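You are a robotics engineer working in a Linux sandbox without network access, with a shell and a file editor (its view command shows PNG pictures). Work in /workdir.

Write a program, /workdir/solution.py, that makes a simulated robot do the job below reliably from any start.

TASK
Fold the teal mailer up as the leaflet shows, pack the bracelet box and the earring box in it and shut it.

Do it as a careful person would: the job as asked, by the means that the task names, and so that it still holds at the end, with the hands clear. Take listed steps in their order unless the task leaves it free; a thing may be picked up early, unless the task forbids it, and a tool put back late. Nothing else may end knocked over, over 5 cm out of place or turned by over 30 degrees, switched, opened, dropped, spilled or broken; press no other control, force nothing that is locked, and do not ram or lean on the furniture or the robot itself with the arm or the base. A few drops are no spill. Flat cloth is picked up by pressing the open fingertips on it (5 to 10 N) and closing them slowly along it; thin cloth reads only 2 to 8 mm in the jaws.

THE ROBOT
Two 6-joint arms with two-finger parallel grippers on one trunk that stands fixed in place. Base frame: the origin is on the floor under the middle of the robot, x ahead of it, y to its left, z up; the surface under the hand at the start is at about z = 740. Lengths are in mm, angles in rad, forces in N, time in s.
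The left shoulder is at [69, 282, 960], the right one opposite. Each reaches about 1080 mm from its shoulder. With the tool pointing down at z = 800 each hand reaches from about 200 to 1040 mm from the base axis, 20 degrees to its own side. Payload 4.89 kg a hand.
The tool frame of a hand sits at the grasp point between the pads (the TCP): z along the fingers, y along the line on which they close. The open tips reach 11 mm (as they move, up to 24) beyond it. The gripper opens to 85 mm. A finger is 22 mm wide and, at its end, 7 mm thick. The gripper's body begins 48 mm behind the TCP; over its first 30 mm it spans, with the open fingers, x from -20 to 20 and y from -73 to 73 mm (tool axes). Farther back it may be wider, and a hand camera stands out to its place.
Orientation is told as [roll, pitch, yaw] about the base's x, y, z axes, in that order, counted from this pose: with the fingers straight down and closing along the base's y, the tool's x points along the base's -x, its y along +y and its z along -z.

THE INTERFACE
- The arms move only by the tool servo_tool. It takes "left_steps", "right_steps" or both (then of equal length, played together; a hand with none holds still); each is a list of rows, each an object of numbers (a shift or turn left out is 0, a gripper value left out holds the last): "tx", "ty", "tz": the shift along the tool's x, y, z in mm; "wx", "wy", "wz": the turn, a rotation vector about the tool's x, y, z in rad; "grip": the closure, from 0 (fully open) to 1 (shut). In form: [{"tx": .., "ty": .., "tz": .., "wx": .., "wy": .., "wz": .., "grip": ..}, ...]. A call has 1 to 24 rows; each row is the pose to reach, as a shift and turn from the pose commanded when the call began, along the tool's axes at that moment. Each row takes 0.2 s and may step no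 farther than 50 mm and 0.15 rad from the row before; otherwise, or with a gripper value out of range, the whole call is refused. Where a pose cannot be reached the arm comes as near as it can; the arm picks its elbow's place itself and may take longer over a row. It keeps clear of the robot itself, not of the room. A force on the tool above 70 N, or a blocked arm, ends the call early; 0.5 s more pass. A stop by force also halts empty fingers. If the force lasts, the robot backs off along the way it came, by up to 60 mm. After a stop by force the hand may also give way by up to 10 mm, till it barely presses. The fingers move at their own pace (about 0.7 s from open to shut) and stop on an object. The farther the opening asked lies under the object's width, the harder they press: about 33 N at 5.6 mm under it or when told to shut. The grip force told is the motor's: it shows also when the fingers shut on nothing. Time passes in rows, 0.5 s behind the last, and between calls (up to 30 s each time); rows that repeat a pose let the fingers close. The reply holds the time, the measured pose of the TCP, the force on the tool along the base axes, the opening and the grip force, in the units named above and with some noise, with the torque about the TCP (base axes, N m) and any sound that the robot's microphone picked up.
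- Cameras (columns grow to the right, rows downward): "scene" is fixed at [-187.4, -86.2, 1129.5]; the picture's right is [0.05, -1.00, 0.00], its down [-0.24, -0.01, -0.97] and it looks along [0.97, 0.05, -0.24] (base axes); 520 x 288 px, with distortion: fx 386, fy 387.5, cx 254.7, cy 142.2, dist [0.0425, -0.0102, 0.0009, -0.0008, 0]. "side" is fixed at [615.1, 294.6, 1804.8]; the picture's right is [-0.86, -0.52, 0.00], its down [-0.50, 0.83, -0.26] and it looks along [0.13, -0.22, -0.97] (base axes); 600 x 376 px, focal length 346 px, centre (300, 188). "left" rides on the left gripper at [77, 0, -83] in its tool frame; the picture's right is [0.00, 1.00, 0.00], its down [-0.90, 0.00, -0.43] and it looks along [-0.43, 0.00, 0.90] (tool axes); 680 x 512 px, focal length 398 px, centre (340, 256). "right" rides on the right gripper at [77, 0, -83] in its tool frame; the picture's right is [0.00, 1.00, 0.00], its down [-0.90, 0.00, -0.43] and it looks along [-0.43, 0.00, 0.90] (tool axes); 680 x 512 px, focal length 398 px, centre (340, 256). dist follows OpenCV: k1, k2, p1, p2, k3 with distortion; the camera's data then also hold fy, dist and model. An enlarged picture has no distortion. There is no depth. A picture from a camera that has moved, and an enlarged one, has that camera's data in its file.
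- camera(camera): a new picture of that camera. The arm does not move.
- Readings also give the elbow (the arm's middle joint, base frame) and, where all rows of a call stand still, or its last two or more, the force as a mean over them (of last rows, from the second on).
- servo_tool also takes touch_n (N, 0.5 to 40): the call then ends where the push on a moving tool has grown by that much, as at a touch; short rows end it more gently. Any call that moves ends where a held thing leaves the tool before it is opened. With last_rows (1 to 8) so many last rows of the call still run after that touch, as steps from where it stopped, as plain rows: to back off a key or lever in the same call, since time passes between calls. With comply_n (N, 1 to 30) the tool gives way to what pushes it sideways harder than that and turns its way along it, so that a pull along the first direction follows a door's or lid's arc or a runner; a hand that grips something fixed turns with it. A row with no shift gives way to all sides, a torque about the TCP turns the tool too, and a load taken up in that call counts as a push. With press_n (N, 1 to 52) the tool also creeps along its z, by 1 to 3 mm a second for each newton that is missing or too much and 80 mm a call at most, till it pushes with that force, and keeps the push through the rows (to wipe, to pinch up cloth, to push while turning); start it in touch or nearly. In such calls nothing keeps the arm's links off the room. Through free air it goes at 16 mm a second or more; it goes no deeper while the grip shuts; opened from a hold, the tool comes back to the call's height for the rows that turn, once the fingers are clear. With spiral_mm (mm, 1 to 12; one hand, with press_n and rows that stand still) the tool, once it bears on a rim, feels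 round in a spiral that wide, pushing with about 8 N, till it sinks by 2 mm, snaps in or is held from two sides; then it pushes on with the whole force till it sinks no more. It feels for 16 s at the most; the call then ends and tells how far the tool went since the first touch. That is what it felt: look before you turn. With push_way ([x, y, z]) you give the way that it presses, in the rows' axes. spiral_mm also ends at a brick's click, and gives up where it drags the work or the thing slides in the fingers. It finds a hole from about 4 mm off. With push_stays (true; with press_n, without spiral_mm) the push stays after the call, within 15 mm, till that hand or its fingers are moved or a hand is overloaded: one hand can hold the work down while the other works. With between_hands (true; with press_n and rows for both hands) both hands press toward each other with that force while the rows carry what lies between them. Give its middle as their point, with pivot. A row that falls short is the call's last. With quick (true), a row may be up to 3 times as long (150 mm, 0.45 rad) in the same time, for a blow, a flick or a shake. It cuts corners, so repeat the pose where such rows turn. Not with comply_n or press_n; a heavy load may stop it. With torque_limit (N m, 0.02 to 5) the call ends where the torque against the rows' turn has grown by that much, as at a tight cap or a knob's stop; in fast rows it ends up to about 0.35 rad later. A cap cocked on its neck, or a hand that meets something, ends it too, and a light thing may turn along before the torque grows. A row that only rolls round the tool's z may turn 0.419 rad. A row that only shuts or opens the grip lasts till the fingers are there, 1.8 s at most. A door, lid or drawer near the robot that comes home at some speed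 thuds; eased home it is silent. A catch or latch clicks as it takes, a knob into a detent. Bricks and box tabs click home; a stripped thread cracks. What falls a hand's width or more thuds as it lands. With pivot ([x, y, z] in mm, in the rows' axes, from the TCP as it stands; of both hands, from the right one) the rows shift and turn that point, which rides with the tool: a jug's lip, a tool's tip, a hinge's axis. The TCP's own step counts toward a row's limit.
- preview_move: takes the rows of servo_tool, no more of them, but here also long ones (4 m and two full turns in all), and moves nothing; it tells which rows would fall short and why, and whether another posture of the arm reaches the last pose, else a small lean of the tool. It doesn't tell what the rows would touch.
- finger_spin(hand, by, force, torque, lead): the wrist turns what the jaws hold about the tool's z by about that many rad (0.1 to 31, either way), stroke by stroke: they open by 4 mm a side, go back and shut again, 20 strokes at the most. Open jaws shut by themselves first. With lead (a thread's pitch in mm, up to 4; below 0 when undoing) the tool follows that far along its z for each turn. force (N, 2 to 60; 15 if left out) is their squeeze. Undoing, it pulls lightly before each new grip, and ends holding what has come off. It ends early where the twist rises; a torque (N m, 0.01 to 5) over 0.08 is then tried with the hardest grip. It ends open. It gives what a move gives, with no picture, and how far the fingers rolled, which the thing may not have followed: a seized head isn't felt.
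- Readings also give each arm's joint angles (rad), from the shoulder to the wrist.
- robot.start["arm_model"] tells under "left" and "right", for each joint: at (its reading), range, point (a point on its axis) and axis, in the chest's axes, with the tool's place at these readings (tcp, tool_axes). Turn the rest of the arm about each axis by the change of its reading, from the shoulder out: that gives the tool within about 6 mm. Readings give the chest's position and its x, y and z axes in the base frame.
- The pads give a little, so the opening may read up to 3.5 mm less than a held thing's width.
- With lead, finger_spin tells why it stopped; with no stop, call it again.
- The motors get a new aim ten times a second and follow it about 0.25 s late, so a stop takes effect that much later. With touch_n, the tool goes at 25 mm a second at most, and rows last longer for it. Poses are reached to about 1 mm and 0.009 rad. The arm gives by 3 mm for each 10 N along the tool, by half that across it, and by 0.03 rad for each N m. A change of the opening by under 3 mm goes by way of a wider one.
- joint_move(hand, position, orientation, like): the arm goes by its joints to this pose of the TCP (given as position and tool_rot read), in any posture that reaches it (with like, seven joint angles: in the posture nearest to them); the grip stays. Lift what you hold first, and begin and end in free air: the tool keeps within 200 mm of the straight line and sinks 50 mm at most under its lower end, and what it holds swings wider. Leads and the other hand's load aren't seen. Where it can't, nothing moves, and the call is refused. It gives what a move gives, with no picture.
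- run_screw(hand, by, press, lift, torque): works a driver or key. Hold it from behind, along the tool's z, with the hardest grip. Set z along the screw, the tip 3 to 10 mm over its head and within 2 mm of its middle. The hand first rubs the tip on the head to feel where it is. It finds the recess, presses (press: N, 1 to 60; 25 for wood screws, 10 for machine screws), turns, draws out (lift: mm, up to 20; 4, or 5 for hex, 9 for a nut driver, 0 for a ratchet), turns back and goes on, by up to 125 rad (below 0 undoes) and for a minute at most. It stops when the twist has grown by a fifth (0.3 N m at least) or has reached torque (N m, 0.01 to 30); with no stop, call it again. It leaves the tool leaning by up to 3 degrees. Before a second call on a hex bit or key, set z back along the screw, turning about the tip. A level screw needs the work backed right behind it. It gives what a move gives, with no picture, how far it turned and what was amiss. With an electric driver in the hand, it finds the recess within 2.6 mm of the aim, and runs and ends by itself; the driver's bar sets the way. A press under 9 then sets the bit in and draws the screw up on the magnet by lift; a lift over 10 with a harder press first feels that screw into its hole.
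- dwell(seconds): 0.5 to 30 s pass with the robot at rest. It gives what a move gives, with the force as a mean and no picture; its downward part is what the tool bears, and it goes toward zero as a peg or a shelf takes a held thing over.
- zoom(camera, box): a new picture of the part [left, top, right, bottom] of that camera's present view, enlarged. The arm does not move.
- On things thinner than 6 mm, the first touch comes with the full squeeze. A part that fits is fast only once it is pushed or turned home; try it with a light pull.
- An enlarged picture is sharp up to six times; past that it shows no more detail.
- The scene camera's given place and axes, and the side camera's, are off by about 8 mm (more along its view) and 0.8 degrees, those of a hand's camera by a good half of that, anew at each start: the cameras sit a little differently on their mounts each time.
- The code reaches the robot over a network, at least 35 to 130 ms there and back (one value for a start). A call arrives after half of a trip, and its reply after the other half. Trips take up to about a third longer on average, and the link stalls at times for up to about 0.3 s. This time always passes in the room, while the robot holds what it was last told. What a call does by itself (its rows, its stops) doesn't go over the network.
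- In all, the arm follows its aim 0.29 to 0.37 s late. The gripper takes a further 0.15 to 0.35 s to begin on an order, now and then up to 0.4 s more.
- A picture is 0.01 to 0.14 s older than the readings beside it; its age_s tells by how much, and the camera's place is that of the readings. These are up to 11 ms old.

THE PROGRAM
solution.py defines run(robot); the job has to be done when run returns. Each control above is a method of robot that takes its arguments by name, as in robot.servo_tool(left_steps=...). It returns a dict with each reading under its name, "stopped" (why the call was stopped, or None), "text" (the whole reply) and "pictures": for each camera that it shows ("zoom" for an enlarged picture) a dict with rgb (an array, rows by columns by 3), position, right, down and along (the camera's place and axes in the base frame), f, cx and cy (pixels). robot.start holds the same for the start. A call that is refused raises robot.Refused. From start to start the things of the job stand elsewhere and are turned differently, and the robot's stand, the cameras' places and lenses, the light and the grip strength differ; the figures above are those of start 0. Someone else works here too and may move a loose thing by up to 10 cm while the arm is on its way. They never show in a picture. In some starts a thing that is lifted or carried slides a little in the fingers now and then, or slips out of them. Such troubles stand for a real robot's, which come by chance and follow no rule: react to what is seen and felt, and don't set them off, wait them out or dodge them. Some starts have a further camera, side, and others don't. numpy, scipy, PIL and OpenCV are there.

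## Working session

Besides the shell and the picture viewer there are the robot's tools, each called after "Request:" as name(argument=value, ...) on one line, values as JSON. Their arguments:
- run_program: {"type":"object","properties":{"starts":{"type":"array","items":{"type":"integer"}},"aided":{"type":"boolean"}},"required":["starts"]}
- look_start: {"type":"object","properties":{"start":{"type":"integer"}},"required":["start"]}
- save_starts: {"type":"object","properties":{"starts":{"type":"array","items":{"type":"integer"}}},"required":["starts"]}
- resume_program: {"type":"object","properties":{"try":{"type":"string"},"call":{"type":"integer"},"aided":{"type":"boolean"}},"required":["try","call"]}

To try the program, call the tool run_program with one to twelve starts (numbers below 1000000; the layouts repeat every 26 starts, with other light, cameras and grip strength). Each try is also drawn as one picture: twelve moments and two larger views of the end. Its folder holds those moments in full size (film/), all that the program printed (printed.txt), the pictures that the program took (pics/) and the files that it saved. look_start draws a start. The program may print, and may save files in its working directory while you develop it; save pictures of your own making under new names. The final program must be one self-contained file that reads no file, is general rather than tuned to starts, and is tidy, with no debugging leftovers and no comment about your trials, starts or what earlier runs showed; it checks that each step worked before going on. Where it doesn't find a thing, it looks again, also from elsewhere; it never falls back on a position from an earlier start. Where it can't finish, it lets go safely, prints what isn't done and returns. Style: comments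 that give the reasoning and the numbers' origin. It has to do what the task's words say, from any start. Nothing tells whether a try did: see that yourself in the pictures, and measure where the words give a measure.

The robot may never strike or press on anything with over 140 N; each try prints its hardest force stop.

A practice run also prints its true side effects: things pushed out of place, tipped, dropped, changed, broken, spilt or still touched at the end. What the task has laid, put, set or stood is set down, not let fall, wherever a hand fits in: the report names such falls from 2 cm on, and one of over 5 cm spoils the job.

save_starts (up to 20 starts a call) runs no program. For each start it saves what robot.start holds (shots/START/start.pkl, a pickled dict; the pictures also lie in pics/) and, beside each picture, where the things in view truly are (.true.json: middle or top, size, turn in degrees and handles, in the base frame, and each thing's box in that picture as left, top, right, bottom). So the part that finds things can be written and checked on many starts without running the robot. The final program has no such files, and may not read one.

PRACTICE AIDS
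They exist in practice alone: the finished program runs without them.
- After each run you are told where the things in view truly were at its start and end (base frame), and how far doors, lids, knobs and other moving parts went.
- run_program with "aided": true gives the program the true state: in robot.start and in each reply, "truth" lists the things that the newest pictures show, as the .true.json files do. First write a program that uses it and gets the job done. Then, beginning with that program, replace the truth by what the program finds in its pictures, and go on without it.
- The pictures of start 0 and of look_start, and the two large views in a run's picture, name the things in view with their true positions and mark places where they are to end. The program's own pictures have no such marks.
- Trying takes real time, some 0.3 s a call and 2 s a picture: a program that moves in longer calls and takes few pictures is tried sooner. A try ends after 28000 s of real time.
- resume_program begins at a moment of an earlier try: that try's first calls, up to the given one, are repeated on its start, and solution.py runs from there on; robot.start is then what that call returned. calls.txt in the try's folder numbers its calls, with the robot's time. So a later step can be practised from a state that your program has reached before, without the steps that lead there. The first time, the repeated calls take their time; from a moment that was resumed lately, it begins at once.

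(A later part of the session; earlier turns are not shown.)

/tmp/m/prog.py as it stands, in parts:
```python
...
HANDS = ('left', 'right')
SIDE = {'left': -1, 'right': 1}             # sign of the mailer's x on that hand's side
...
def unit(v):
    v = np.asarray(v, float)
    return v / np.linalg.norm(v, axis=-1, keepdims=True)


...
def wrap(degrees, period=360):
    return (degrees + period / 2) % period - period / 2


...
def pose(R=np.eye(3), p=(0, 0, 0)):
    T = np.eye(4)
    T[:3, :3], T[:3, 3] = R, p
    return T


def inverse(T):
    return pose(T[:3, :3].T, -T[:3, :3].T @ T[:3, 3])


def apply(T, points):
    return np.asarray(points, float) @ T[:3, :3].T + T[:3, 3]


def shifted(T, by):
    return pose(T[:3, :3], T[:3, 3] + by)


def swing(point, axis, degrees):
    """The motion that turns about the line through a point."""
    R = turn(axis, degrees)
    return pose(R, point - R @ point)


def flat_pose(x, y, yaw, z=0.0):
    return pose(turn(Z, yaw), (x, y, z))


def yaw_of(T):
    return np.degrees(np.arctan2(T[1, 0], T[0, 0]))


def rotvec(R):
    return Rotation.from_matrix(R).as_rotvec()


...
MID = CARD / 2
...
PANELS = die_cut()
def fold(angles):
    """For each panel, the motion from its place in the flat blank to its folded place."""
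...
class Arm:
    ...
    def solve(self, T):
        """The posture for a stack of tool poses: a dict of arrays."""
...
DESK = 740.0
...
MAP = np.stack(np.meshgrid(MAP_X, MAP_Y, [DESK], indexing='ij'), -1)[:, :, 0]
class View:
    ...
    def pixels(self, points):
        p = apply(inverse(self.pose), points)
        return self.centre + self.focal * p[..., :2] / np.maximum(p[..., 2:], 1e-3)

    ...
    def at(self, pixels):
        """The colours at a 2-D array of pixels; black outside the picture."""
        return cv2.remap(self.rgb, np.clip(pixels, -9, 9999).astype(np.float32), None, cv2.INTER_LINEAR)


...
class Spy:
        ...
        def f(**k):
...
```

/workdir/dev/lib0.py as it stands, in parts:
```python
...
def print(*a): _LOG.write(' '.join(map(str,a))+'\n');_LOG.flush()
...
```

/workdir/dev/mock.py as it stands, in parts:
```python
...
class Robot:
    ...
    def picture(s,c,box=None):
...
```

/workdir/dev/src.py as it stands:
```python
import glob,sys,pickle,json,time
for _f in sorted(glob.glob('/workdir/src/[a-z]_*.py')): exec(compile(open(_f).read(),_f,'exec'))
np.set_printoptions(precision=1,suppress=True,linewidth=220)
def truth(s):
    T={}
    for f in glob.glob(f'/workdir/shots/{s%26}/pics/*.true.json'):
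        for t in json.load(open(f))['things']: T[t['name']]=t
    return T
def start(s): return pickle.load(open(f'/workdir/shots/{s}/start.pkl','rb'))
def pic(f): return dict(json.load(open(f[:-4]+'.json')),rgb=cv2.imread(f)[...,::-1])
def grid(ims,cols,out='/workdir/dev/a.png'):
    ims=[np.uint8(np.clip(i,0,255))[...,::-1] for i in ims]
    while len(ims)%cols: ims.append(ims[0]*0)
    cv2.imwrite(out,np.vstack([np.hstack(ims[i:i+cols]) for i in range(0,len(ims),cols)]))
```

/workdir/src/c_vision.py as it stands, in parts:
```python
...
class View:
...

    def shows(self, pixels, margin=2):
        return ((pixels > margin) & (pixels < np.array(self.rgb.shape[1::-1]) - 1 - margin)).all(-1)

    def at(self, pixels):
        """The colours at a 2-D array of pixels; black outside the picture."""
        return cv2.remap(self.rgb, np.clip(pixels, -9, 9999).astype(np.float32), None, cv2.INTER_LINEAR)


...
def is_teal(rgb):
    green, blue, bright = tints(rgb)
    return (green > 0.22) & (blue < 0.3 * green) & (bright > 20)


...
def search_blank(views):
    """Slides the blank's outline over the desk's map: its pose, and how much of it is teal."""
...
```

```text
truly, at the end (base frame, mm): teal mailer middle [687.0, -166.0, 741.0], turned 152.0 degrees; bracelet box middle [925.0, 92.0, 753.0], turned -158.0 degrees; teal mailer inside top [686.0, -169.0, 743.0], turned 152.0 degrees; earring box middle [1027.0, 132.0, 753.0], turned 112.0 degrees; teal mailer tuck flap middle [558.0, -405.0, 741.0], turned to -0.0 degrees (shut 90.0, open 0.0); teal mailer right front ear middle [623.0, -27.0, 741.0], turned to -0.0 degrees (shut 90.0, open 0.0); teal mailer right inner wall middle [512.0, -71.0, 741.0], turned to 0.0 degrees (shut 90.0, open 0.0); teal mailer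 right wall top middle [542.0, -88.0, 741.0], turned to 0.0 degrees (shut 90.0, open 0.0); teal mailer lid middle [600.0, -328.0, 741.0], turned to 0.0 degrees (shut 90.0, open 0.0); teal mailer right outer wall middle [573.0, -104.0, 741.0], turned to -0.0 degrees (shut 90.0, open 0.0); teal mailer right lid wing middle [502.0, -277.0, 741.0], turned to 0.0 degrees (shut 90.0, open 0.0); teal mailer left lid wing middle [697.0, -381.0, 741.0], turned to 0.0 degrees (shut 90.0, open 0.0); teal mailer right back ear middle [536.0, -188.0, 741.0], turned to 0.0 degrees (shut 90.0, open 0.0); teal mailer back wall middle [643.0, -248.0, 741.0], turned to -0.0 degrees (shut 90.0, open 0.0); teal mailer front wall middle [731.0, -84.0, 741.0], turned to 0.0 degrees (shut 90.0, open 0.0); teal mailer left back ear middle [752.0, -305.0, 741.0], turned to 0.0 degrees (shut 90.0, open 0.0)
truly, parts that move: teal mailer left lid wing turns from 90 (shut) to 0 (open) degrees: 0 at the start, 0 to 0 on the way, 0 at the end; teal mailer lid turns from 90 (shut) to 0 (open) degrees: 0 at the start, 0 to 0 on the way, 0 at the end; teal mailer tuck flap turns from 90 (shut) to 0 (open) degrees: -0 at the start, -0 to -0 on the way, -0 at the end; teal mailer left back ear turns from 90 (shut) to 0 (open) degrees: 0 at the start, 0 to 0 on the way, 0 at the end; teal mailer back wall turns from 90 (shut) to 0 (open) degrees: -0 at the start, -0 to -0 on the way, -0 at the end; teal mailer right lid wing turns from 90 (shut) to 0 (open) degrees: 0 at the start, 0 to 0 on the way, 0 at the end; teal mailer left outer wall turns from 90 (shut) to 0 (open) degrees: 0 at the start, 0 to 0 on the way, 0 at the end; teal mailer right back ear turns from 90 (shut) to 0 (open) degrees: 0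 at the start, 0 to 0 on the way, 0 at the end

start 10: the program ran to its end; ended at 10 s after 9 calls; force stops 0; side effects: none; picture: runs/022_start10/film.png
truly, at the start (base frame, mm): teal mailer middle [781.0, -56.0, 741.0], turned 144.0 degrees; bracelet box middle [962.0, 163.0, 753.0], turned -107.0 degrees; teal mailer inside top [779.0, -59.0, 743.0], turned 144.0 degrees; earring box middle [994.0, 268.0, 753.0], turned 163.0 degrees; teal mailer lid middle [672.0, -204.0, 741.0], turned to 0.0 degrees (shut 90.0, open 0.0); teal mailer tuck flap middle [620.0, -275.0, 741.0], turned to -0.0 degrees (shut 90.0, open 0.0); teal mailer right lid wing middle [582.0, -140.0, 741.0], turned to 0.0 degrees (shut 90.0, open 0.0); teal mailer left lid wing middle [760.0, -271.0, 741.0], turned to 0.0 degrees (shut 90.0, open 0.0); teal mailer back wall middle [726.0, -131.0, 741.0], turned to -0.0 degrees (shut 90.0, open 0.0); teal mailer right back ear middle [628.0, -57.0, 741.0], turned to 0.0 degrees (shut 90.0, open 0.0); teal mailer left back ear middle [825.0, -202.0, 741.0], turned to 0.0 degrees (shut 90.0, open 0.0); teal mailer right front ear middle [737.0, 90.0, 741.0], turned to -0.0 degrees (shut 90.0, open 0.0); teal mailer right inner wall middle [621.0, 62.0, 741.0], turned to 0.0 degrees (shut 90.0, open 0.0); teal mailer right wall top middle [649.0, 42.0, 741.0], turned to 0.0 degrees (shut 90.0, open 0.0); teal mailer right outer wall middle [677.0, 21.0, 741.0], turned to 0.0 degrees (shut 90.0, open 0.0); teal mailer left outer wall middle [886.0, -133.0, 741.0], turned to 0.0 degrees (shut 90.0, open 0.0)
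truly, at the end (base frame, mm): teal mailer middle [781.0, -56.0, 741.0], turned 144.0 degrees; bracelet box middle [962.0, 163.0, 753.0], turned -107.0 degrees; teal mailer inside top [779.0, -59.0, 743.0], turned 144.0 degrees; earring box middle [994.0, 268.0, 753.0], turned 163.0 degrees; teal mailer tuck flap middle [620.0, -275.0, 741.0], turned to -0.0 degrees (shut 90.0, open 0.0); teal mailer right inner wall middle [621.0, 62.0, 741.0], turned to 0.0 degrees (shut 90.0, open 0.0); teal mailer right wall top middle [649.0, 42.0, 741.0], turned to 0.0 degrees (shut 90.0, open 0.0); teal mailer right outer wall middle [677.0, 21.0, 741.0], turned to 0.0 degrees (shut 90.0, open 0.0); teal mailer lid middle [672.0, -204.0, 741.0], turned to 0.0 degrees (shut 90.0, open 0.0); teal mailer right front ear middle [737.0, 90.0, 741.0], turned to -0.0 degrees (shut 90.0, open 0.0); teal mailer left lid wing middle [760.0, -271.0, 741.0], turned to 0.0 degrees (shut 90.0, open 0.0); teal mailer right back ear middle [628.0, -57.0, 741.0], turned to 0.0 degrees (shut 90.0, open 0.0); teal mailer right lid wing middle [582.0, -140.0, 741.0], turned to 0.0 degrees (shut 90.0, open 0.0); teal mailer back wall middle [726.0, -131.0, 741.0], turned to -0.0 degrees (shut 90.0, open 0.0); teal mailer left back ear middle [825.0, -202.0, 741.0], turned to 0.0 degrees (shut 90.0, open 0.0); teal mailer front wall middle [836.0, 19.0, 741.0], turned to 0.0 degrees (shut 90.0, open 0.0)
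truly, parts that move: teal mailer lid turns from 90 (shut) to 0 (open) degrees: 0 at the start, 0 to 0 on the way, 0 at the end; teal mailer tuck flap turns from 90 (shut) to 0 (open) degrees: -0 at the start, -0 to -0 on the way, -0 at the end; teal mailer right lid wing turns from 90 (shut) to 0 (open) degrees: 0 at the start, 0 to 0 on the way, 0 at the end; teal mailer left lid wing turns from 90 (shut) to 0 (open) degrees: 0 at the start, 0 to 0 on the way, 0 at the end; teal mailer back wall turns from 90 (shut) to 0 (open) degrees: -0 at the start, -0 to -0 on the way, -0 at the end; teal mailer right back ear turns from 90 (shut) to 0 (open) degrees: 0 at the start, 0 to 0 on the way, 0 at the end; teal mailer left back ear turns from 90 (shut) to 0 (open) degrees: 0 at the start, 0 to 0 on the way, 0 at the end; teal mailer right front ear turns from 90 (shut) to 0 (open) degrees: -0 at the start, -0 to -0 on the way, -0 at the end

start 17: the program ran to its end; ended at 11 s after 9 calls; force stops 0; side effects: none; picture: runs/022_start17/film.png
truly, at the start (base frame, mm): teal mailer middle [561.0, -134.0, 741.0], turned -36.0 degrees; bracelet box middle [1015.0, 148.0, 753.0], turned 49.0 degrees; teal mailer inside top [564.0, -130.0, 743.0], turned -36.0 degrees; earring box middle [943.0, 65.0, 753.0], turned -41.0 degrees; teal mailer right front ear middle [608.0, -279.0, 741.0], turned to -0.0 degrees (shut 90.0, open 0.0); teal mailer front wall middle [507.0, -209.0, 741.0], turned to 0.0 degrees (shut 90.0, open 0.0); teal mailer right outer wall middle [667.0, -209.0, 741.0], turned to 0.0 degrees (shut 90.0, open 0.0); teal mailer right wall top middle [695.0, -230.0, 741.0], turned to 0.0 degrees (shut 90.0, open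 0.0); teal mailer right inner wall middle [723.0, -250.0, 741.0], turned to 0.0 degrees (shut 90.0, open 0.0); teal mailer left front ear middle [409.0, -137.0, 741.0], turned to -0.0 degrees (shut 90.0, open 0.0); teal mailer right back ear middle [714.0, -130.0, 741.0], turned to 0.0 degrees (shut 90.0, open 0.0); teal mailer left outer wall middle [456.0, -58.0, 741.0], turned to -0.0 degrees (shut 90.0, open 0.0); teal mailer back wall middle [616.0, -58.0, 741.0], turned to -0.0 degrees (shut 90.0, open 0.0); teal mailer left wall top middle [427.0, -38.0, 741.0], turned to -0.0 degrees (shut 90.0, open 0.0); purple cloth middle [462.0, -566.0, 740.0], its own corners [[464.0, -383.0, 741.0], [284.0, -556.0, 741.0], [458.0, -740.0, 741.0], [637.0, -566.0, 742.0]], 100% lying open; teal mailer left back ear middle [515.0, 12.0, 741.0], turned to 0.0 degrees (shut 90.0, open 0.0)
truly, at the end (base frame, mm): teal mailer middle [561.0, -134.0, 741.0], turned -36.0 degrees; bracelet box middle [1015.0, 148.0, 753.0], turned 49.0 degrees; teal mailer inside top [564.0, -130.0, 743.0], turned -36.0 degrees; earring box middle [943.0, 65.0, 753.0], turned -41.0 degrees; teal mailer front wall middle [507.0, -209.0, 741.0], turned to 0.0 degrees (shut 90.0, open 0.0); teal mailer left lid wing middle [580.0, 81.0, 741.0], turned to 0.0 degrees (shut 90.0, open 0.0); teal mailer left back ear middle [515.0, 12.0, 741.0], turned to 0.0 degrees (shut 90.0, open 0.0); teal mailer right front ear middle [608.0, -279.0, 741.0], turned to -0.0 degrees (shut 90.0, open 0.0); teal mailer left inner wall middle [400.0, -18.0, 741.0], turned to -0.0 degrees (shut 90.0, open 0.0); teal mailer left wall top middle [427.0, -38.0, 741.0], turned to -0.0 degrees (shut 90.0, open 0.0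); teal mailer left front ear middle [409.0, -137.0, 741.0], turned to -0.0 degrees (shut 90.0, open 0.0); teal mailer left outer wall middle [456.0, -58.0, 741.0], turned to -0.0 degrees (shut 90.0, open 0.0); teal mailer right outer wall middle [667.0, -209.0, 741.0], turned to 0.0 degrees (shut 90.0, open 0.0); teal mailer lid middle [669.0, 16.0, 741.0], turned to 0.0 degrees (shut 90.0, open 0.0); teal mailer back wall middle [616.0, -58.0, 741.0], turned to -0.0 degrees (shut 90.0, open 0.0); teal mailer right wall top middle [695.0, -230.0, 741.0], turned to 0.0 degrees (shut 90.0, open 0.0)
truly, parts that move: teal mailer right front ear turns from 90 (shut) to 0 (open) degrees: -0 at the start, -0 to -0 on the way, -0 at the end; teal mailer front wall turns from 90 (shut) to 0 (open) degrees: 0 at the start, 0 to 0 on the way, 0 at the end; teal mailer right outer wall turns from 90 (shut) to 0 (open) degrees: 0 at the start, 0 to 0 on the way, 0 at the end; teal mailer right wall top turns from 90 (shut) to 0 (open) degrees: 0 at the start, 0 to 0 on the way, 0 at the end; teal mailer right inner wall turns from 90 (shut) to 0 (open) degrees: 0 at the start, 0 to 0 on the way, 0 at the end; teal mailer left front ear turns from 90 (shut) to 0 (open) degrees: -0 at the start, -0 to -0 on the way, -0 at the end; teal mailer right back ear turns from 90 (shut) to 0 (open) degrees: 0 at the start, 0 to 0 on the way, 0 at the end; teal mailer left outer wall turns from 90 (shut) to 0 (open) degrees: -0 at the start, -0 to -0 on the way, -0 at the end

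start 23: the program ran to its end; ended at 10 s after 9 calls; force stops 0; side effects: none; picture: runs/022_start23/film.png
truly, at the start (base frame, mm): teal mailer middle [716.0, -98.0, 741.0], turned -113.0 degrees; bracelet box middle [944.0, 116.0, 753.0], turned 164.0 degrees; teal mailer inside top [720.0, -99.0, 743.0], turned -113.0 degrees; earring box middle [1050.0, 85.0, 753.0], turned 74.0 degrees; teal mailer right inner wall middle [639.0, -281.0, 741.0], turned to 0.0 degrees (shut 90.0, open 0.0); teal mailer right wall top middle [652.0, -250.0, 741.0], turned to 0.0 degrees (shut 90.0, open 0.0); teal mailer right outer wall middle [666.0, -218.0, 741.0], turned to 0.0 degrees (shut 90.0, open 0.0); teal mailer right back ear middle [753.0, -246.0, 741.0], turned to 0.0 degrees (shut 90.0, open 0.0); teal mailer right front ear middle [584.0, -175.0, 741.0], turned to -0.0 degrees (shut 90.0, open 0.0); teal mailer right lid wing middle [844.0, -272.0, 741.0], turned to 0.0 degrees (shut 90.0, open 0.0); teal mailer left inner wall middle [794.0, 86.0, 741.0], turned to 0.0 degrees (shut 90.0, open 0.0); teal mailer left front ear middle [680.0, 51.0, 741.0], turned to -0.0 degrees (shut 90.0, open 0.0); mailer leaflet middle [917.0, -438.0, 873.0], turned -145.0 degrees; teal mailer back wall middle [802.0, -134.0, 741.0], turned to -0.0 degrees (shut 90.0, open 0.0); teal mailer left wall top middle [781.0, 54.0, 741.0], turned to 0.0 degrees (shut 90.0, open 0.0); teal mailer front wall middle [631.0, -62.0, 741.0], turned to 0.0 degrees (shut 90.0, open 0.0)
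truly, at the end (base frame, mm): teal mailer middle [716.0, -98.0, 741.0], turned -113.0 degrees; bracelet box middle [944.0, 116.0, 753.0], turned 164.0 degrees; teal mailer inside top [720.0, -99.0, 743.0], turned -113.0 degrees; earring box middle [1050.0, 85.0, 753.0], turned 74.0 degrees; teal mailer right inner wall middle [639.0, -281.0, 741.0], turned to 0.0 degrees (shut 90.0, open 0.0); teal mailer left front ear middle [680.0, 51.0, 741.0], turned to -0.0 degrees (shut 90.0, open 0.0); teal mailer right wall top middle [652.0, -250.0, 741.0], turned to 0.0 degrees (shut 90.0, open 0.0); teal mailer right outer wall middle [666.0, -218.0, 741.0], turned to 0.0 degrees (shut 90.0, open 0.0); teal mailer right back ear middle [753.0, -246.0, 741.0], turned to 0.0 degrees (shut 90.0, open 0.0); teal mailer left outer wall middle [767.0, 22.0, 741.0], turned to 0.0 degrees (shut 90.0, open 0.0); teal mailer left wall top middle [781.0, 54.0, 741.0], turned to 0.0 degrees (shut 90.0, open 0.0); teal mailer right front ear middle [584.0, -175.0, 741.0], turned to -0.0 degrees (shut 90.0, open 0.0); teal mailer front wall middle [631.0, -62.0, 741.0], turned to 0.0 degrees (shut 90.0, open 0.0); teal mailer left inner wall middle [794.0, 86.0, 741.0], turned to 0.0 degrees (shut 90.0, open 0.0); mailer leaflet middle [917.0, -438.0, 873.0], turned -145.0 degrees; teal mailer right lid wing middle [844.0, -272.0, 741.0], turned to 0.0 degrees (shut 90.0, open 0.0)
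truly, parts that move: teal mailer right inner wall turns from 90 (shut) to 0 (open) degrees: 0 at the start, 0 to 0 on the way, 0 at the end; teal mailer right wall top turns from 90 (shut) to 0 (open) degrees: 0 at the start, 0 to 0 on the way, 0 at the end; teal mailer right outer wall turns from 90 (shut) to 0 (open) degrees: 0 at the start, 0 to 0 on the way, 0 at the end; teal mailer right back ear turns from 90 (shut) to 0 (open) degrees: 0 at the start, 0 to 0 on the way, 0 at the end; teal mailer right front ear turns from 90 (shut) to 0 (open) degrees: -0 at the start, -0 to -0 on the way, -0 at the end; teal mailer right lid wing turns from 90 (shut) to 0 (open) degrees: 0 at the start, 0 to 0 on the way, 0 at the end; teal mailer left inner wall turns from 90 (shut) to 0 (open) degrees: 0 at the start, 0 to 0 on the way, 0 at the end; teal mailer left front ear turns from 90 (shut) to 0 (open) degrees: -0 at the start, -0 to -0 on the way, -0 at the end

start 25: the program ran to its end; ended at 11 s after 9 calls; force stops 0; side effects: none; picture: runs/022_start25/film.png
truly, at the start (base frame, mm): teal mailer middle [739.0, -59.0, 741.0], turned 116.0 degrees; bracelet box middle [974.0, 284.0, 753.0], turned 95.0 degrees; teal mailer inside top [735.0, -61.0, 743.0], turned 116.0 degrees; earring box middle [983.0, 175.0, 753.0], turned 5.0 degrees; teal mailer left lid wing middle [620.0, -239.0, 741.0], turned to 0.0 degrees (shut 90.0, open 0.0); teal mailer lid middle [573.0, -139.0, 741.0], turned to 0.0 degrees (shut 90.0, open 0.0); teal mailer left back ear middle [709.0, -209.0, 741.0], turned to 0.0 degrees (shut 90.0, open 0.0); teal mailer tuck flap middle [494.0, -177.0, 741.0], turned to -0.0 degrees (shut 90.0, open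 0.0); teal mailer back wall middle [655.0, -99.0, 741.0], turned to -0.0 degrees (shut 90.0, open 0.0); teal mailer left outer wall middle [795.0, -176.0, 741.0], turned to 0.0 degrees (shut 90.0, open 0.0); teal mailer left wall top middle [810.0, -207.0, 741.0], turned to 0.0 degrees (shut 90.0, open 0.0); teal mailer right lid wing middle [524.0, -40.0, 741.0], turned to 0.0 degrees (shut 90.0, open 0.0); teal mailer left inner wall middle [825.0, -238.0, 741.0], turned to 0.0 degrees (shut 90.0, open 0.0); teal mailer right back ear middle [603.0, 12.0, 741.0], turned to 0.0 degrees (shut 90.0, open 0.0); teal mailer left front ear middle [875.0, -129.0, 741.0], turned to -0.0 degrees (shut 90.0, open 0.0); mailer leaflet middle [961.0, -354.0, 873.0], turned -135.0 degrees
truly, at the end (base frame, mm): teal mailer middle [739.0, -59.0, 741.0], turned 116.0 degrees; bracelet box middle [974.0, 284.0, 753.0], turned 95.0 degrees; teal mailer inside top [735.0, -61.0, 743.0], turned 116.0 degrees; earring box middle [983.0, 175.0, 753.0], turned 5.0 degrees; teal mailer left lid wing middle [620.0, -239.0, 741.0], turned to 0.0 degrees (shut 90.0, open 0.0); teal mailer right inner wall middle [653.0, 121.0, 741.0], turned to 0.0 degrees (shut 90.0, open 0.0); teal mailer right wall top middle [667.0, 90.0, 741.0], turned to 0.0 degrees (shut 90.0, open 0.0); teal mailer right back ear middle [603.0, 12.0, 741.0], turned to 0.0 degrees (shut 90.0, open 0.0); teal mailer tuck flap middle [494.0, -177.0, 741.0], turned to -0.0 degrees (shut 90.0, open 0.0); teal mailer right outer wall middle [683.0, 58.0, 741.0], turned to 0.0 degrees (shut 90.0, open 0.0); teal mailer lid middle [573.0, -139.0, 741.0], turned to 0.0 degrees (shut 90.0, open 0.0); teal mailer right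 lid wing middle [524.0, -40.0, 741.0], turned to 0.0 degrees (shut 90.0, open 0.0); teal mailer left back ear middle [709.0, -209.0, 741.0], turned to 0.0 degrees (shut 90.0, open 0.0); teal mailer back wall middle [655.0, -99.0, 741.0], turned to -0.0 degrees (shut 90.0, open 0.0); teal mailer right front ear middle [769.0, 91.0, 741.0], turned to -0.0 degrees (shut 90.0, open 0.0); purple cloth middle [497.0, -531.0, 740.0], its own corners [[499.0, -347.0, 741.0], [320.0, -521.0, 741.0], [493.0, -704.0, 741.0], [672.0, -531.0, 742.0]], 100% lying open
truly, parts that move: teal mailer left lid wing turns from 90 (shut) to 0 (open) degrees: 0 at the start, 0 to 0 on the way, 0 at the end; teal mailer lid turns from 90 (shut) to 0 (open) degrees: 0 at the start, 0 to 0 on the way, 0 at the end; teal mailer left back ear turns from 90 (shut) to 0 (open) degrees: 0 at the start, 0 to 0 on the way, 0 at the end; teal mailer tuck flap turns from 90 (shut) to 0 (open) degrees: -0 at the start, -0 to -0 on the way, -0 at the end; teal mailer back wall turns from 90 (shut) to 0 (open) degrees: -0 at the start, -0 to -0 on the way, -0 at the end; teal mailer left outer wall turns from 90 (shut) to 0 (open) degrees: 0 at the start, 0 to 0 on the way, 0 at the end; teal mailer left wall top turns from 90 (shut) to 0 (open) degrees: 0 at the start, 0 to 0 on the way, 0 at the end; teal mailer right lid wing turns from 90 (shut) to 0 (open) degrees: 0 at the start, 0 to 0 on the way, 0 at the end
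```

```bash
cd /workdir/dev && ls ../runs/022_start0/pics | tr '\n' ' '; cat ../runs/022_start0/log.txt; cat >> src.py <<'E'
def views(d,first=1):
    return [View(pic(f),f.split('_')[-1][:-4]) for f in sorted(glob.glob(d+'/pics/*t.png')) if int(f.split('/')[-1][:3])>=first]
E
python - <<'E'
from src import *
V=views('../runs/022_start5')
ims=[cv2.resize(v.rgb,(390,280)) for v in V]+[v.at(v.pixels(MAP))[::-1,::-1] for v in V]
grid(ims,3)
E
```

```text
000_left.json 000_left.png 000_right.json 000_right.png 000_scene.json 000_scene.png 000_side.json 000_side.png 002_left.json 002_left.png 003_right.json 003_right.png 006_left.json 006_left.png 007_right.json 007_right.png 009_left.json 009_left.png 010_right.json 010_right.png --- stage 0
[1] s0 3.6s/3 L(100.7,-146.6,344.8)F(-0,1,0) R(127.7,251.8,345.8) | 
[2] s0 camera left | 
[3] s0 camera right | 
[4] s0 6.7s/8 L(100.8,-146.7,344.9) R(127.7,252.5,345.2) | 
[5] s0 camera left | 
[6] s0 camera right | 
[7] s0 10.1s/12 L(100.0,-146.6,344.5) R(128.1,252.4,344.8) | 
[8] s0 camera left | 
[9] s0 camera right | 
```

View /workdir/dev/a.png

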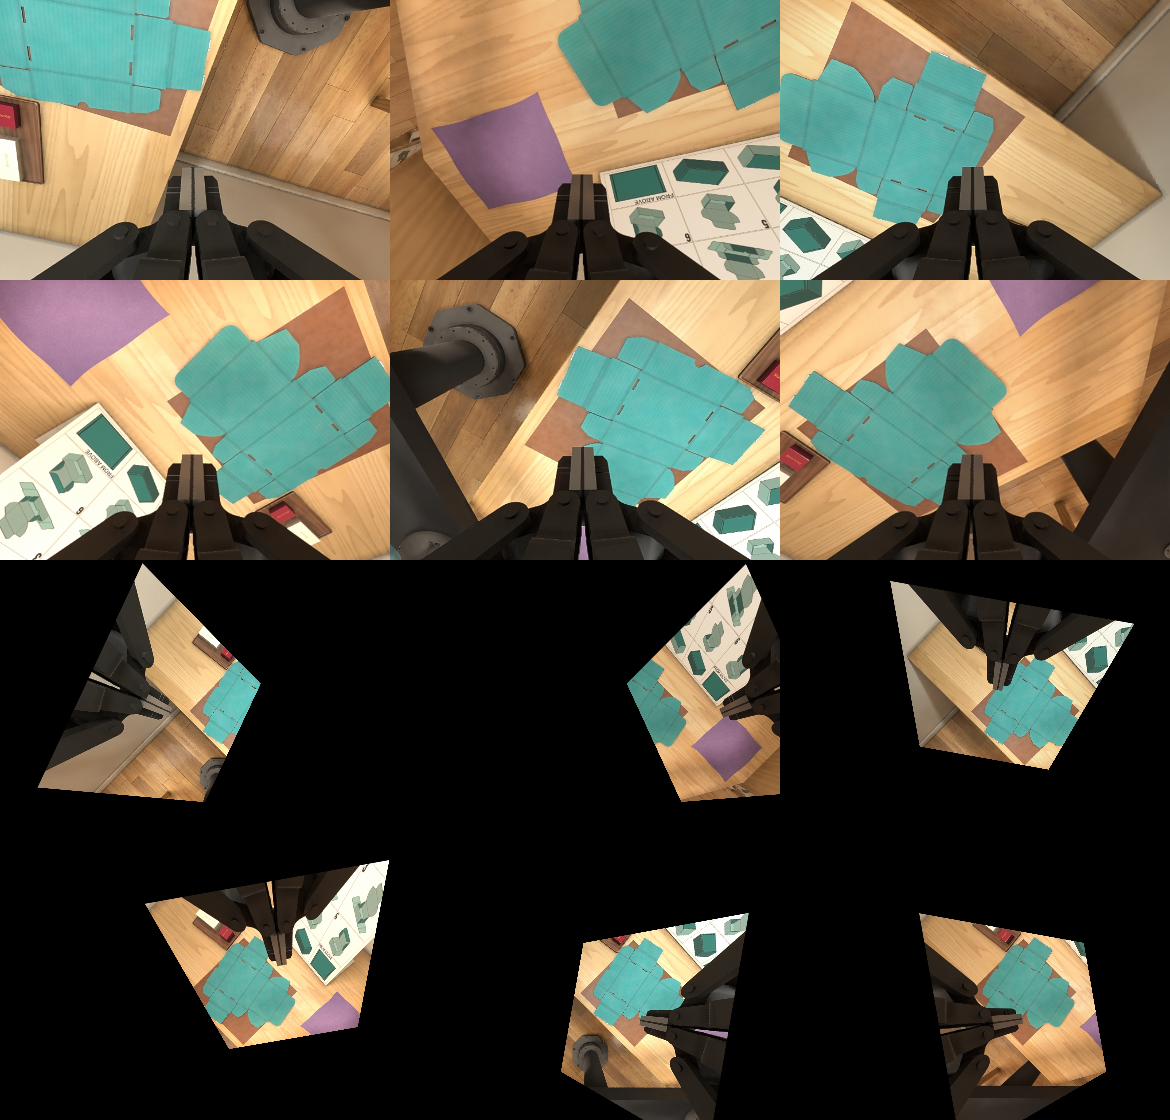

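```bash
cd /workdir && cat >> src/c_vision.py <<'E'


def edge_points(outline, spacing):
    """Points along an outline that runs anticlockwise, and the outward direction at each."""
    points, outward = [], []
    for a, b in zip(outline, np.roll(outline, -1, 0)):
        count = max(1, int(np.linalg.norm(b - a) / spacing))
        points += [a + (b - a) * (k + 0.5) / count for k in range(count)]
        outward += [np.cross(unit(b - a), Z)] * count
    return np.array(points), np.array(outward)


EDGES = {name: edge_points(panel[3], 5) for name, panel in PANELS.items()}


def faces_toward(view, mailer, angles):
    """For each panel, the motion that takes its outline to the face that the camera sees."""
    faces = {}
    for name, T in fold(angles).items():
        if name:
            T = mailer @ T
            faces[name] = shifted(T, MID * T[:3, 2] * np.sign(apply(inverse(T), view.pose[:3, 3])[2]))
    return faces


def silhouette(view, faces):
    mask = np.zeros(view.rgb.shape[:2], np.uint8)
    for name, T in faces.items():
        points = apply(T, np.r_[PANELS[name][3], EDGES[name][0]])
        points = points[view.depth(points) > 15]
        if len(points):
            cv2.fillConvexPoly(mask, cv2.convexHull(np.int32(view.pixels(points) * 8)), 1, shift=3)
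    return mask


def match_outline(view, mailer, angles, reach):
    """Looks for the end of the teal within reach (mm) of the expected outline. For each point
    of the outline in view: its panel, its place, the direction across the line of sight in
    which it was searched, and how far out the edge was found (nan if not)."""
    faces = faces_toward(view, mailer, angles)
    names, points, normals = [], [], []
    for name, T in faces.items():
        p, outward = apply(T, EDGES[name][0]), EDGES[name][1] @ T[:3, :3].T
        sight = unit(p - view.pose[:3, 3])
        facing = sight @ T[:3, 2]
        normal = unit(np.cross(np.cross(T[:3, 2], outward), sight)) * np.sign(facing)[:, None]
        keep = (np.abs(facing) > 0.2) & (view.depth(p) > 40) & view.shows(view.pixels(p), 8)
        names, points, normals = names + [name] * keep.sum(), points + [p[keep]], normals + [normal[keep]]
    names, points, normals = np.array(names), np.concatenate(points), np.concatenate(normals)
    if not len(names):
        return names, points, normals, np.zeros(0)
    pixel = view.depth(points) / view.focal[0]
    offsets = np.maximum(pixel, reach / 16)[:, None] * np.arange(-20, 21)
    lines = view.pixels(points[:, None] + offsets[..., None] * normals[:, None])
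    covered = view.at(lines, silhouette(view, faces))
    rgb = view.at(lines)
    # The black grippers hide the outline in places; their edges do not count.
    teal, lit = is_teal(rgb), rgb.max(-1) > 65
    keep = covered[:, 16:18].all(1) & ~covered[:, 22:26].any(1) & (teal | lit)[:, [15, 25]].all(1)
    drop = -np.gradient(rgb[..., 1] - rgb[..., 0], axis=1).clip(None, 0)
    edge = np.roll(teal, 3, 1) & np.roll(lit & ~teal, -3, 1) & (np.abs(offsets) <= reach)
    best = (drop * edge * (1.3 - np.abs(offsets) / reach)).argmax(1)
    weight = drop ** 2 * (np.abs(np.arange(41) - best[:, None]) <= 2) + 1e-9
    found = np.where(edge.any(1), (weight * offsets).sum(1) / weight.sum(1), np.nan)
    return names[keep], points[keep], normals[keep], found[keep]


def hangs_on(name, crease):
    return name is not None and (name == crease or hangs_on(PANELS[name][0], crease))


def fit_outline(views, mailer, angles, reaches, mounts=None):
    """Fits the mailer's pose and its bent creases to the pictures, and the mounts of the hand
    cameras too if they are given. The last result is the part of the outline that fits."""
    creases, expected, angles = list(angles), np.array(list(angles.values()), float), dict(angles)
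    first = 3 + len(creases)
    spread = np.r_[30, 30, 10, [10] * len(creases), [6, 6, 6, 0.5, 0.5, 0.5] * 2 * bool(mounts)]
    total, degree = np.zeros(len(spread)), np.radians(1)
    for reach in reaches:
        rows, misses, noise, placed = [], [], [], fold(angles)
        for view in views:
            names, points, normals, found = match_outline(view, mailer, angles, reach)
            J = np.zeros((len(found), len(spread)))
            J[:, :2], J[:, 2] = normals[:, :2], degree * np.cross(points - mailer[:3, 3], normals)[:, 2]
            for k, crease in enumerate(creases):
                T, (_, point, axis, _) = mailer @ placed[crease], PANELS[crease]
                moves = np.isin(names, [name for name in PANELS if hangs_on(name, crease)])
                J[:, 3 + k] = degree * moves * (np.cross(points - apply(T, point), normals) @ T[:3, :3] @ axis)
            if mounts:
                k, R = first + 6 * HANDS.index(view.hand), view.pose[:3, :3]
                J[:, k:k + 6] = -np.c_[normals @ R, degree * np.cross(points - view.pose[:3, 3], normals) @ R]
            rows, misses = rows + [J], misses + [found]
        J, misses = np.concatenate(rows), np.concatenate(misses)
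        J, miss, step = J[np.isfinite(misses)], misses[np.isfinite(misses)], 0 * total
        for scale in reach / np.array([1, 2, 4, 6]):
            # Points on one edge share their errors, so each counts as if it were 2 mm off.
            weighted = J.T / (1 + ((miss - J @ step) / scale) ** 2) ** 2 / max(2, reach / 2) ** 2
            step = np.linalg.solve(weighted @ J + np.diag(spread ** -2.0), weighted @ miss - total / spread ** 2)
        total += step
        mailer = flat_pose(*(mailer[:2, 3] + step[:2]), yaw_of(mailer) + step[2], DESK)
        angles = dict(zip(creases, expected + total[3:first]))
        for hand, change in zip(HANDS, step[first:].reshape(-1, 6)):
            mounts[hand] = mounts[hand] @ pose(Rotation.from_rotvec(degree * change[3:]).as_matrix(), change[:3])
        for view in views if mounts else ():
            view.pose = view.nominal @ mounts[view.hand]
    return mailer, angles, (np.abs(miss - J @ step) < 2).sum() / max(len(misses), 40)
E
python - <<'E'
import re
f='/workdir/src/c_vision.py';s=open(f).read()
s=s.replace('''    def at(self, pixels):
        """The colours at a 2-D array of pixels; black outside the picture."""
        return cv2.remap(self.rgb, np.clip(pixels, -9, 9999).astype(np.float32), None, cv2.INTER_LINEAR)
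''','''    def at(self, pixels, image=None):
        """The colours at a 2-D array of pixels; black outside the picture."""
        return cv2.remap(self.rgb if image is None else image,
                         np.clip(pixels, -9, 9999).astype(np.float32), None, cv2.INTER_LINEAR)
''').replace('''    def shows(''','''    def depth(self, points):
        return (points - self.pose[:3, 3]) @ self.pose[:3, 2]

    def shows(''')
open(f,'w').write(s)
E
cd dev; cat > v2.py <<'E'
from src import *
for n,p in PANELS.items(): o=p[3];assert np.cross(o,np.roll(o,-1,0))[:,2].sum()>0,n
for d in sorted(glob.glob('../runs/022_*')):
    s=int(d.split('start')[1]);t=truth(s)['teal mailer'];V=views(d);t0=time.time()
    M0,q=search_blank(V);mo={h:np.eye(4) for h in HANDS}
    M,a,q2=fit_outline(V,M0,{},(30,20,10,5,3,3),mo);dt=time.time()-t0
    e=[]
    for v in V: e.append(np.nanmedian(np.abs(match_outline(v,M,{},3)[3])).round(2))
    print(s,M0[:2,3]-t['centre'][:2],M[:2,3]-t['centre'][:2],wrap(yaw_of(M)-t['yaw']).round(1),round(q,2),round(q2,2),*[np.r_[m[:3,3],np.degrees(rotvec(m[:3,:3]))] for m in mo.values()],*e,round(dt,1))
E
python v2.py
```

```text
0 [-4. -6.] [0.  0.7] 0.1 0.91 0.94 [ 1.3  2.5  4.5  0.2 -0.1  0.1] [-1.1  1.8  2.1 -0.1 -0.  -0.4] 0.41 0.27 0.2 0.24 0.31 0.26 0.7
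10 [-1. -4.] [-0.8 -1. ] -0.4 0.91 0.96 [-0.4  1.9 -6.2  0.3 -0.1  0.2] [ 1.8 -0.1 -1.3 -0.1 -0.4  0. ] 0.19 0.16 0.29 0.17 0.21 0.24 0.7
17 [-1. -6.] [-0.1  0.4] 0.4 0.85 0.96 [ 4.8 -5.1  5.3  0.   0.4 -0. ] [ 0.3 -0.3 -9.9 -0.3 -0.1 -0. ] 0.3 0.23 0.19 0.23 0.2 0.16 0.7
2 [-6. -4.] [-1.5  0.8] -0.1 0.9 0.94 [-3.   1.2  2.5  0.  -0.1  0. ] [-4.1 -1.9  0.7 -0.3 -0.3  0. ] 0.51 0.39 0.25 0.22 0.38 0.29 0.6
23 [ 4. -2.] [-0.5  0.4] 0.1 0.9 0.92 [-2.   1.4 -8.3 -0.4 -0.4  0.1] [ 6.4 -0.5  1.4 -0.2  0.1 -0.2] 1.02 0.3 0.37 0.26 0.32 0.32 0.6
25 [ 1. -1.] [-1.   0.3] -0.4 0.93 0.96 [1.9 1.5 2.2 0.3 0.1 0.4] [ 2.5  2.9 -0.1  0.  -0.7 -0. ] 0.31 0.27 0.25 0.26 0.23 0.27 0.6
5 [ 9. -7.] [ 0.6 -1.2] -0.6 0.91 0.95 [-0.9  0.9 -0.1  0.4  0.5  0.7] [ 2.3 -5.4 -2.3 -0.2 -0.2 -0.2] 0.54 0.48 0.24 0.22 0.3 0.24 0.6
6 [ 4. -3.] [-0.5 -1.1] -0.5 0.94 0.97 [ 1.7  4.5  7.6  0.3 -0.1  0.3] [-0.4  0.7  1.4  0.1 -0.2 -0.1] 0.15 0.21 0.2 0.15 0.2 0.18 0.6
7 [7. 3.] [-0.7 -0.2] -0.1 0.93 0.94 [ 1.7  0.5  1.5 -0.1  0.2  0.2] [ 1.2 -4.1 18.1  0.1  0.2 -0.1] 0.15 0.15 0.19 0.22 0.18 0.21 0.7
9 [3. 6.] [-0.2  1.7] -0.1 0.96 0.97 [-0.5 -6.2  0.7 -0.1 -0.3 -0.4] [ 2.9 -1.6  7.7  0.1 -0.2 -0.1] 0.35 0.26 0.24 0.27 0.19 0.25 0.7
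```

```bash
cd /workdir/dev; cat >> src.py <<'E'
CEN={'front wall':(0,-93),'back wall':(0,93),'lid':(0,184.3),'tuck flap':(0,272)}
for _h,_s in SIDE.items(): CEN.update({f'{_h} {n}':(_s*x,y) for n,(x,y) in {'outer wall':(129.7,0),'wall top':(164.6,0),'inner wall':(198.7,0),'front ear':(122.2,-92),'back ear':(122.2,92),'lid wing':(110.3,185.5)}.items()})
def trueM(s):
    T=truth(s);t=T['teal mailer'];A=[(0,0,0),(0,4,0)];B=[t['centre'][:2],T['teal mailer inside']['top'][:2]]
    for n,c in CEN.items():
        if 'teal mailer '+n in T: A.append((*c,0));B.append(T['teal mailer '+n]['centre'][:2])
    r=least_squares(lambda p:(apply(flat_pose(*p),A)[:,:2]-B).ravel(),[*B[0],t['yaw']],loss='soft_l1');return flat_pose(*r.x,DESK)
E
cat > v2.py <<'E'
from src import *
R=[]
for d in sorted(glob.glob('../runs/022_*')):
    s=int(d.split('start')[1]);V=views(d);t0=time.time()
    M0,q=search_blank(V);mo={h:np.eye(4) for h in HANDS}
    M,a,q2=fit_outline(V,M0,{},(30,20,10,5,3,3),mo);dt=time.time()-t0
    e=[]
    for v in V:
        n,p,no,f=match_outline(v,M,{},3);R.append(np.c_[apply(inverse(M),p)[:,:2],f]);D=inverse(M)@fit_outline([v],M,{},(3,3))[0];e.append(D[:2,3])
    D=inverse(trueM(s))@M
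    print(s,D[:2,3],yaw_of(D).round(2),round(q2,2),*e)
R=np.concatenate(R)
for n,p in PANELS.items():
    o=p[3][:,:2];out=''
    for a,b in zip(o,np.roll(o,-1,0)):
        u=unit(b-a);d=R[:,:2]-a;k=(abs(d@[u[1],-u[0]])<.01)&(d@u>0)&(d@u<np.linalg.norm(b-a))
        if k.sum()>20: out+=f' {(a+b)/2}:{np.nanmedian(R[k,2]):.2f}/{np.isfinite(R[k,2]).mean():.1f}'
    print(n,out)
E
python v2.py 2>&1 | grep -v Warn
```

```text
0 [ 0.3 -0.8] 0.16 0.94 [-0.7 -0.2] [0.1 0.4] [-0.1 -0.1] [0.3 0.2] [ 0.1 -0.3] [0.4 0.3]
10 [0.1 1.4] -0.05 0.96 [-0.1  0.2] [-0.1 -0.1] [ 0.1 -0.2] [0.2 0. ] [-0.1  0.1] [-0.1 -0.2]
17 [-0.4 -0.2] 0.01 0.96 [0.1 0.3] [0.4 0.1] [-0.3 -0. ] [ 0.4 -0.2] [-0.1  0. ] [-0.2 -0. ]
2 [ 0.7 -1.6] 0.17 0.94 [-2.4 -0.3] [0.4 0.4] [-0.7  0.1] [0.3 0.1] [-0.5 -0.5] [ 0.6 -0. ]
23 [ 0.1 -1. ] 0.06 0.92 [-2.4 -0.3] [0.7 0.2] [-1.1 -0. ] [ 0.4 -0. ] [-0.7 -0.4] [ 1.  -0.1]
25 [0.6 0.8] -0.1 0.96 [ 0.1 -0.4] [-0.1  0.1] [0.2 0. ] [ 0.1 -0.1] [ 0. -0.] [-0.1  0.1]
5 [-1.3  0.8] -0.2 0.95 [ 0.1 -0.5] [-0.6  0.4] [ 0.1 -0. ] [0.1 0.1] [ 1.  -0.1] [0.1 0.3]
6 [-0.4 -1. ] -0.08 0.97 [ 0.1 -0. ] [-0.1 -0.1] [-0.1  0.1] [0.1 0.1] [-0.1 -0. ] [ 0.1 -0.1]
7 [0.8 0.6] 0.05 0.94 [-0.   0.1] [-0.1  0.1] [ 0.1 -0.1] [0.1 0. ] [0. 0.] [-0.1 -0. ]
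9 [ 1.4 -0.9] 0.23 0.97 [-0.2 -0.3] [-0.2  0.3] [0.2 0. ] [ 0.2 -0.1] [-0. -0.] [-0.1  0.1]
floor 
front wall  [ 94.8 -92.8]:0.45/0.6 [   0. -124.]:0.08/0.9
back wall  [94.8 93. ]:0.60/0.7
lid  [ 87.  184.3]:0.51/0.9 [  0.  244.1]:0.09/1.0 [-87.  184.3]:0.53/1.0
tuck flap  [ 82.  262.1]:0.05/1.0 [ 80.7 285. ]:-0.12/0.9 [ 75.7 293.6]:-0.37/0.9 [ 67.  298.6]:-0.04/1.0 [  0. 300.]:0.10/1.0 [-67.  298.6]:-0.11/1.0 [-75.7 293.6]:-0.35/1.0 [-80.7 285. ]:-0.03/1.0 [-82.  262.1]:0.15/1.0
left front ear  [-151.9  -87.3]:0.00/1.0 [-139.7 -112.8]:0.05/1.0 [-111.2 -121.2]:-0.23/1.0
left back ear  [-111.2  121.2]:0.08/1.0 [-139.7  112.8]:0.32/1.0 [-151.9   87.3]:0.02/1.0
left lid wing  [-113.7  227.9]:-0.18/1.0 [-140.3  198.2]:0.12/1.0 [-135.6  169.9]:0.35/1.0 [-126.5  155.8]:0.49/1.0 [-117.7  144.8]:0.39/1.0 [-109.3  136.9]:0.42/1.0 [-100.9  131.6]:0.56/1.0
left outer wall  [-129.7   62.2]:0.70/1.0 [-161.2    0. ]:0.45/1.0 [-129.7  -62.2]:0.45/1.0
left wall top  [-164.6   58.7]:0.09/1.0 [-164.6  -58.7]:-0.15/1.0
left inner wall  [-198.1   57.2]:0.06/0.9 [-228.    0.]:0.74/1.0 [-198.1  -57.2]:-0.21/1.0
right front ear  [ 111.2 -121.2]:-0.15/1.0 [ 139.7 -112.8]:0.04/1.0 [151.9 -87.3]:-0.07/1.0 [149.9 -67.1]:0.02/1.0
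right back ear  [151.9  87.3]:0.11/0.9 [139.7 112.8]:0.35/1.0 [111.2 121.2]:0.08/1.0
right lid wing  [100.9 131.6]:0.48/1.0 [109.3 136.9]:0.42/1.0 [117.7 144.8]:0.44/1.0 [126.5 155.8]:0.42/0.9 [135.6 169.9]:0.40/0.9 [140.3 198.2]:0.11/0.9 [113.7 227.9]:-0.11/0.9
right outer wall  [129.7 -62.2]:0.51/1.0 [161.2   0. ]:0.45/1.0 [129.7  62.2]:0.66/1.0
right wall top  [164.6 -58.7]:-0.15/1.0 [164.6  58.7]:0.05/1.0
right inner wall  [198.1 -57.2]:-0.07/1.0 [228.   0.]:0.73/1.0 [198.1  57.2]:0.04/0.9
```

```bash
cd /workdir/dev; cat > v3.py <<'E'
from src import *
np.set_printoptions(precision=2)
for s in (2,23,5,9,10,0):
    V=views(f'../runs/022_start{s}')
    M0,q=search_blank(V);mo={h:np.eye(4) for h in HANDS}
    M,a,q2=fit_outline(V,M0,{},(30,20,10,5,3,3),mo);C=[]
    for v in V:
        n,p,no,f=match_outline(v,M,{},4);k=np.isfinite(f);p,no,f=p[k],no[k],f[k]
        C.append((apply(inverse(M),p),v.pixels(p+no*f[:,None]),unit(v.pixels(p+no)-v.pixels(p))))
    def res(x):
        r=[];MM=M@pose(Rotation.from_rotvec(np.radians([x[3],x[4],x[2]])).as_matrix(),(x[0],x[1],0))
        for v,(p,u,n) in zip(V,C):
            y=x[5:].reshape(2,-1)[HANDS.index(v.hand)]
            T=swing(v.pose[:3,3],X,y[10])@swing(v.pose[:3,3],Y,y[11])@v.pose@pose(Rotation.from_rotvec(np.radians(y[3:6])).as_matrix(),y[:3]);c=apply(inverse(T)@MM,p);c=c[:,:2]/c[:,2:]
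            c=c*(1+y[6]/100+y[7]/100*(c*c).sum(1,keepdims=True))
            r.append(((v.centre+y[8:10]+v.focal*c-u)*n).sum(1))
        return np.concatenate(r)
    for name,g,e in(('base',[],[]),('tilt',[3,4],[]),('armtilt',[],[10,11]),('f,k1',[],[6,7]),('cxcy',[],[6,7,8,9])):
        i=[0,1,2]+g+[5+12*h+k for h in(0,1) for k in list(range(6))+e]
        def f(z): x=np.zeros(29);x[i]=z;return np.r_[res(x),z*.01]
        r=least_squares(f,np.zeros(len(i)),loss='soft_l1',f_scale=.5);x=np.zeros(29);x[i]=r.x
        D=inverse(trueM(s))@M@flat_pose(*x[:3])
        print(s,name,np.abs(r.fun).mean().round(3),D[:2,3],x[g],x[5:].reshape(2,-1)[:,e].ravel())
E
python v3.py
```

```text
2 base 0.412 [ 0.59 -1.75] [] []
2 tilt 0.371 [ 0.93 -2.02] [0.03 0.39] []
2 armtilt 0.249 [ 1.15 -0.36] [] [-0.25 -0.16  0.01  0.12]
2 f,k1 0.396 [ 0.58 -1.66] [] [-1.88  0.14 -0.32  0.33]
2 cxcy 0.374 [ 0.66 -1.73] [] [ -0.5    0.08  -3.11   2.47 -61.55   0.01   0.09 -76.93]
23 base 0.457 [ 0.05 -1.11] [] []
23 tilt 0.439 [ 0.26 -1.22] [-0.03  0.3 ] []
23 armtilt 0.258 [0.71 1.34] [] [-0.34 -0.36 -0.01 -0.09]
23 f,k1 0.436 [ 0.09 -1.09] [] [-1.76 -0.16 -0.14  0.48]
23 cxcy 0.431 [ 0.14 -1.11] [] [ 7.07 -0.05 -2.27 18.75  0.49  0.41  0.8   0.88]
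5 base 0.38 [-1.    0.66] [] []
5 tilt 0.369 [-0.91  0.72] [-0.08  0.18] []
5 armtilt 0.279 [0.13 0.12] [] [-0.04  0.16  0.13 -0.06]
5 f,k1 0.38 [-0.99  0.65] [] [ 0.15  0.05 -0.37  0.14]
5 cxcy 0.368 [-0.94  0.68] [] [-16.61   0.12  -2.87 -27.43   0.95   0.19   1.49   3.06]
9 base 0.3 [ 1.51 -0.87] [] []
9 tilt 0.275 [ 1.6  -0.78] [-0.22  0.08] []
9 armtilt 0.269 [2.23 0.44] [] [-0.16  0.19 -0.12  0.08]
9 f,k1 0.292 [ 1.52 -0.86] [] [ 0.32 -0.07 -0.04  0.44]
9 cxcy 0.29 [ 1.53 -0.85] [] [ 4.01 -0.04 -0.89  7.52 -0.07  0.49  0.7   0.26]
10 base 0.301 [0.2  1.45] [] []
10 tilt 0.282 [0.22 1.41] [0.23 0.05] []
10 armtilt 0.275 [ 1.33 -0.45] [] [ 0.22  0.04  0.19 -0.14]
10 f,k1 0.291 [0.21 1.44] [] [ 0.17  0.29 -1.3   0.2 ]
10 cxcy 0.288 [0.22 1.42] [] [ -9.11   0.25   1.08 -16.58   5.72   0.28   0.06  13.85]
0 base 0.365 [ 0.33 -0.79] [] []
0 tilt 0.325 [ 0.67 -0.81] [0.   0.33] []
0 armtilt 0.268 [ 1.46 -0.24] [] [-0.13  0.1   0.01  0.18]
0 f,k1 0.36 [ 0.29 -0.77] [] [-0.73  0.24 -0.13  0.09]
0 cxcy 0.354 [ 0.35 -0.76] [] [-11.32   0.19  -1.32 -18.73  -4.48   0.23   1.55  -7.61]
```

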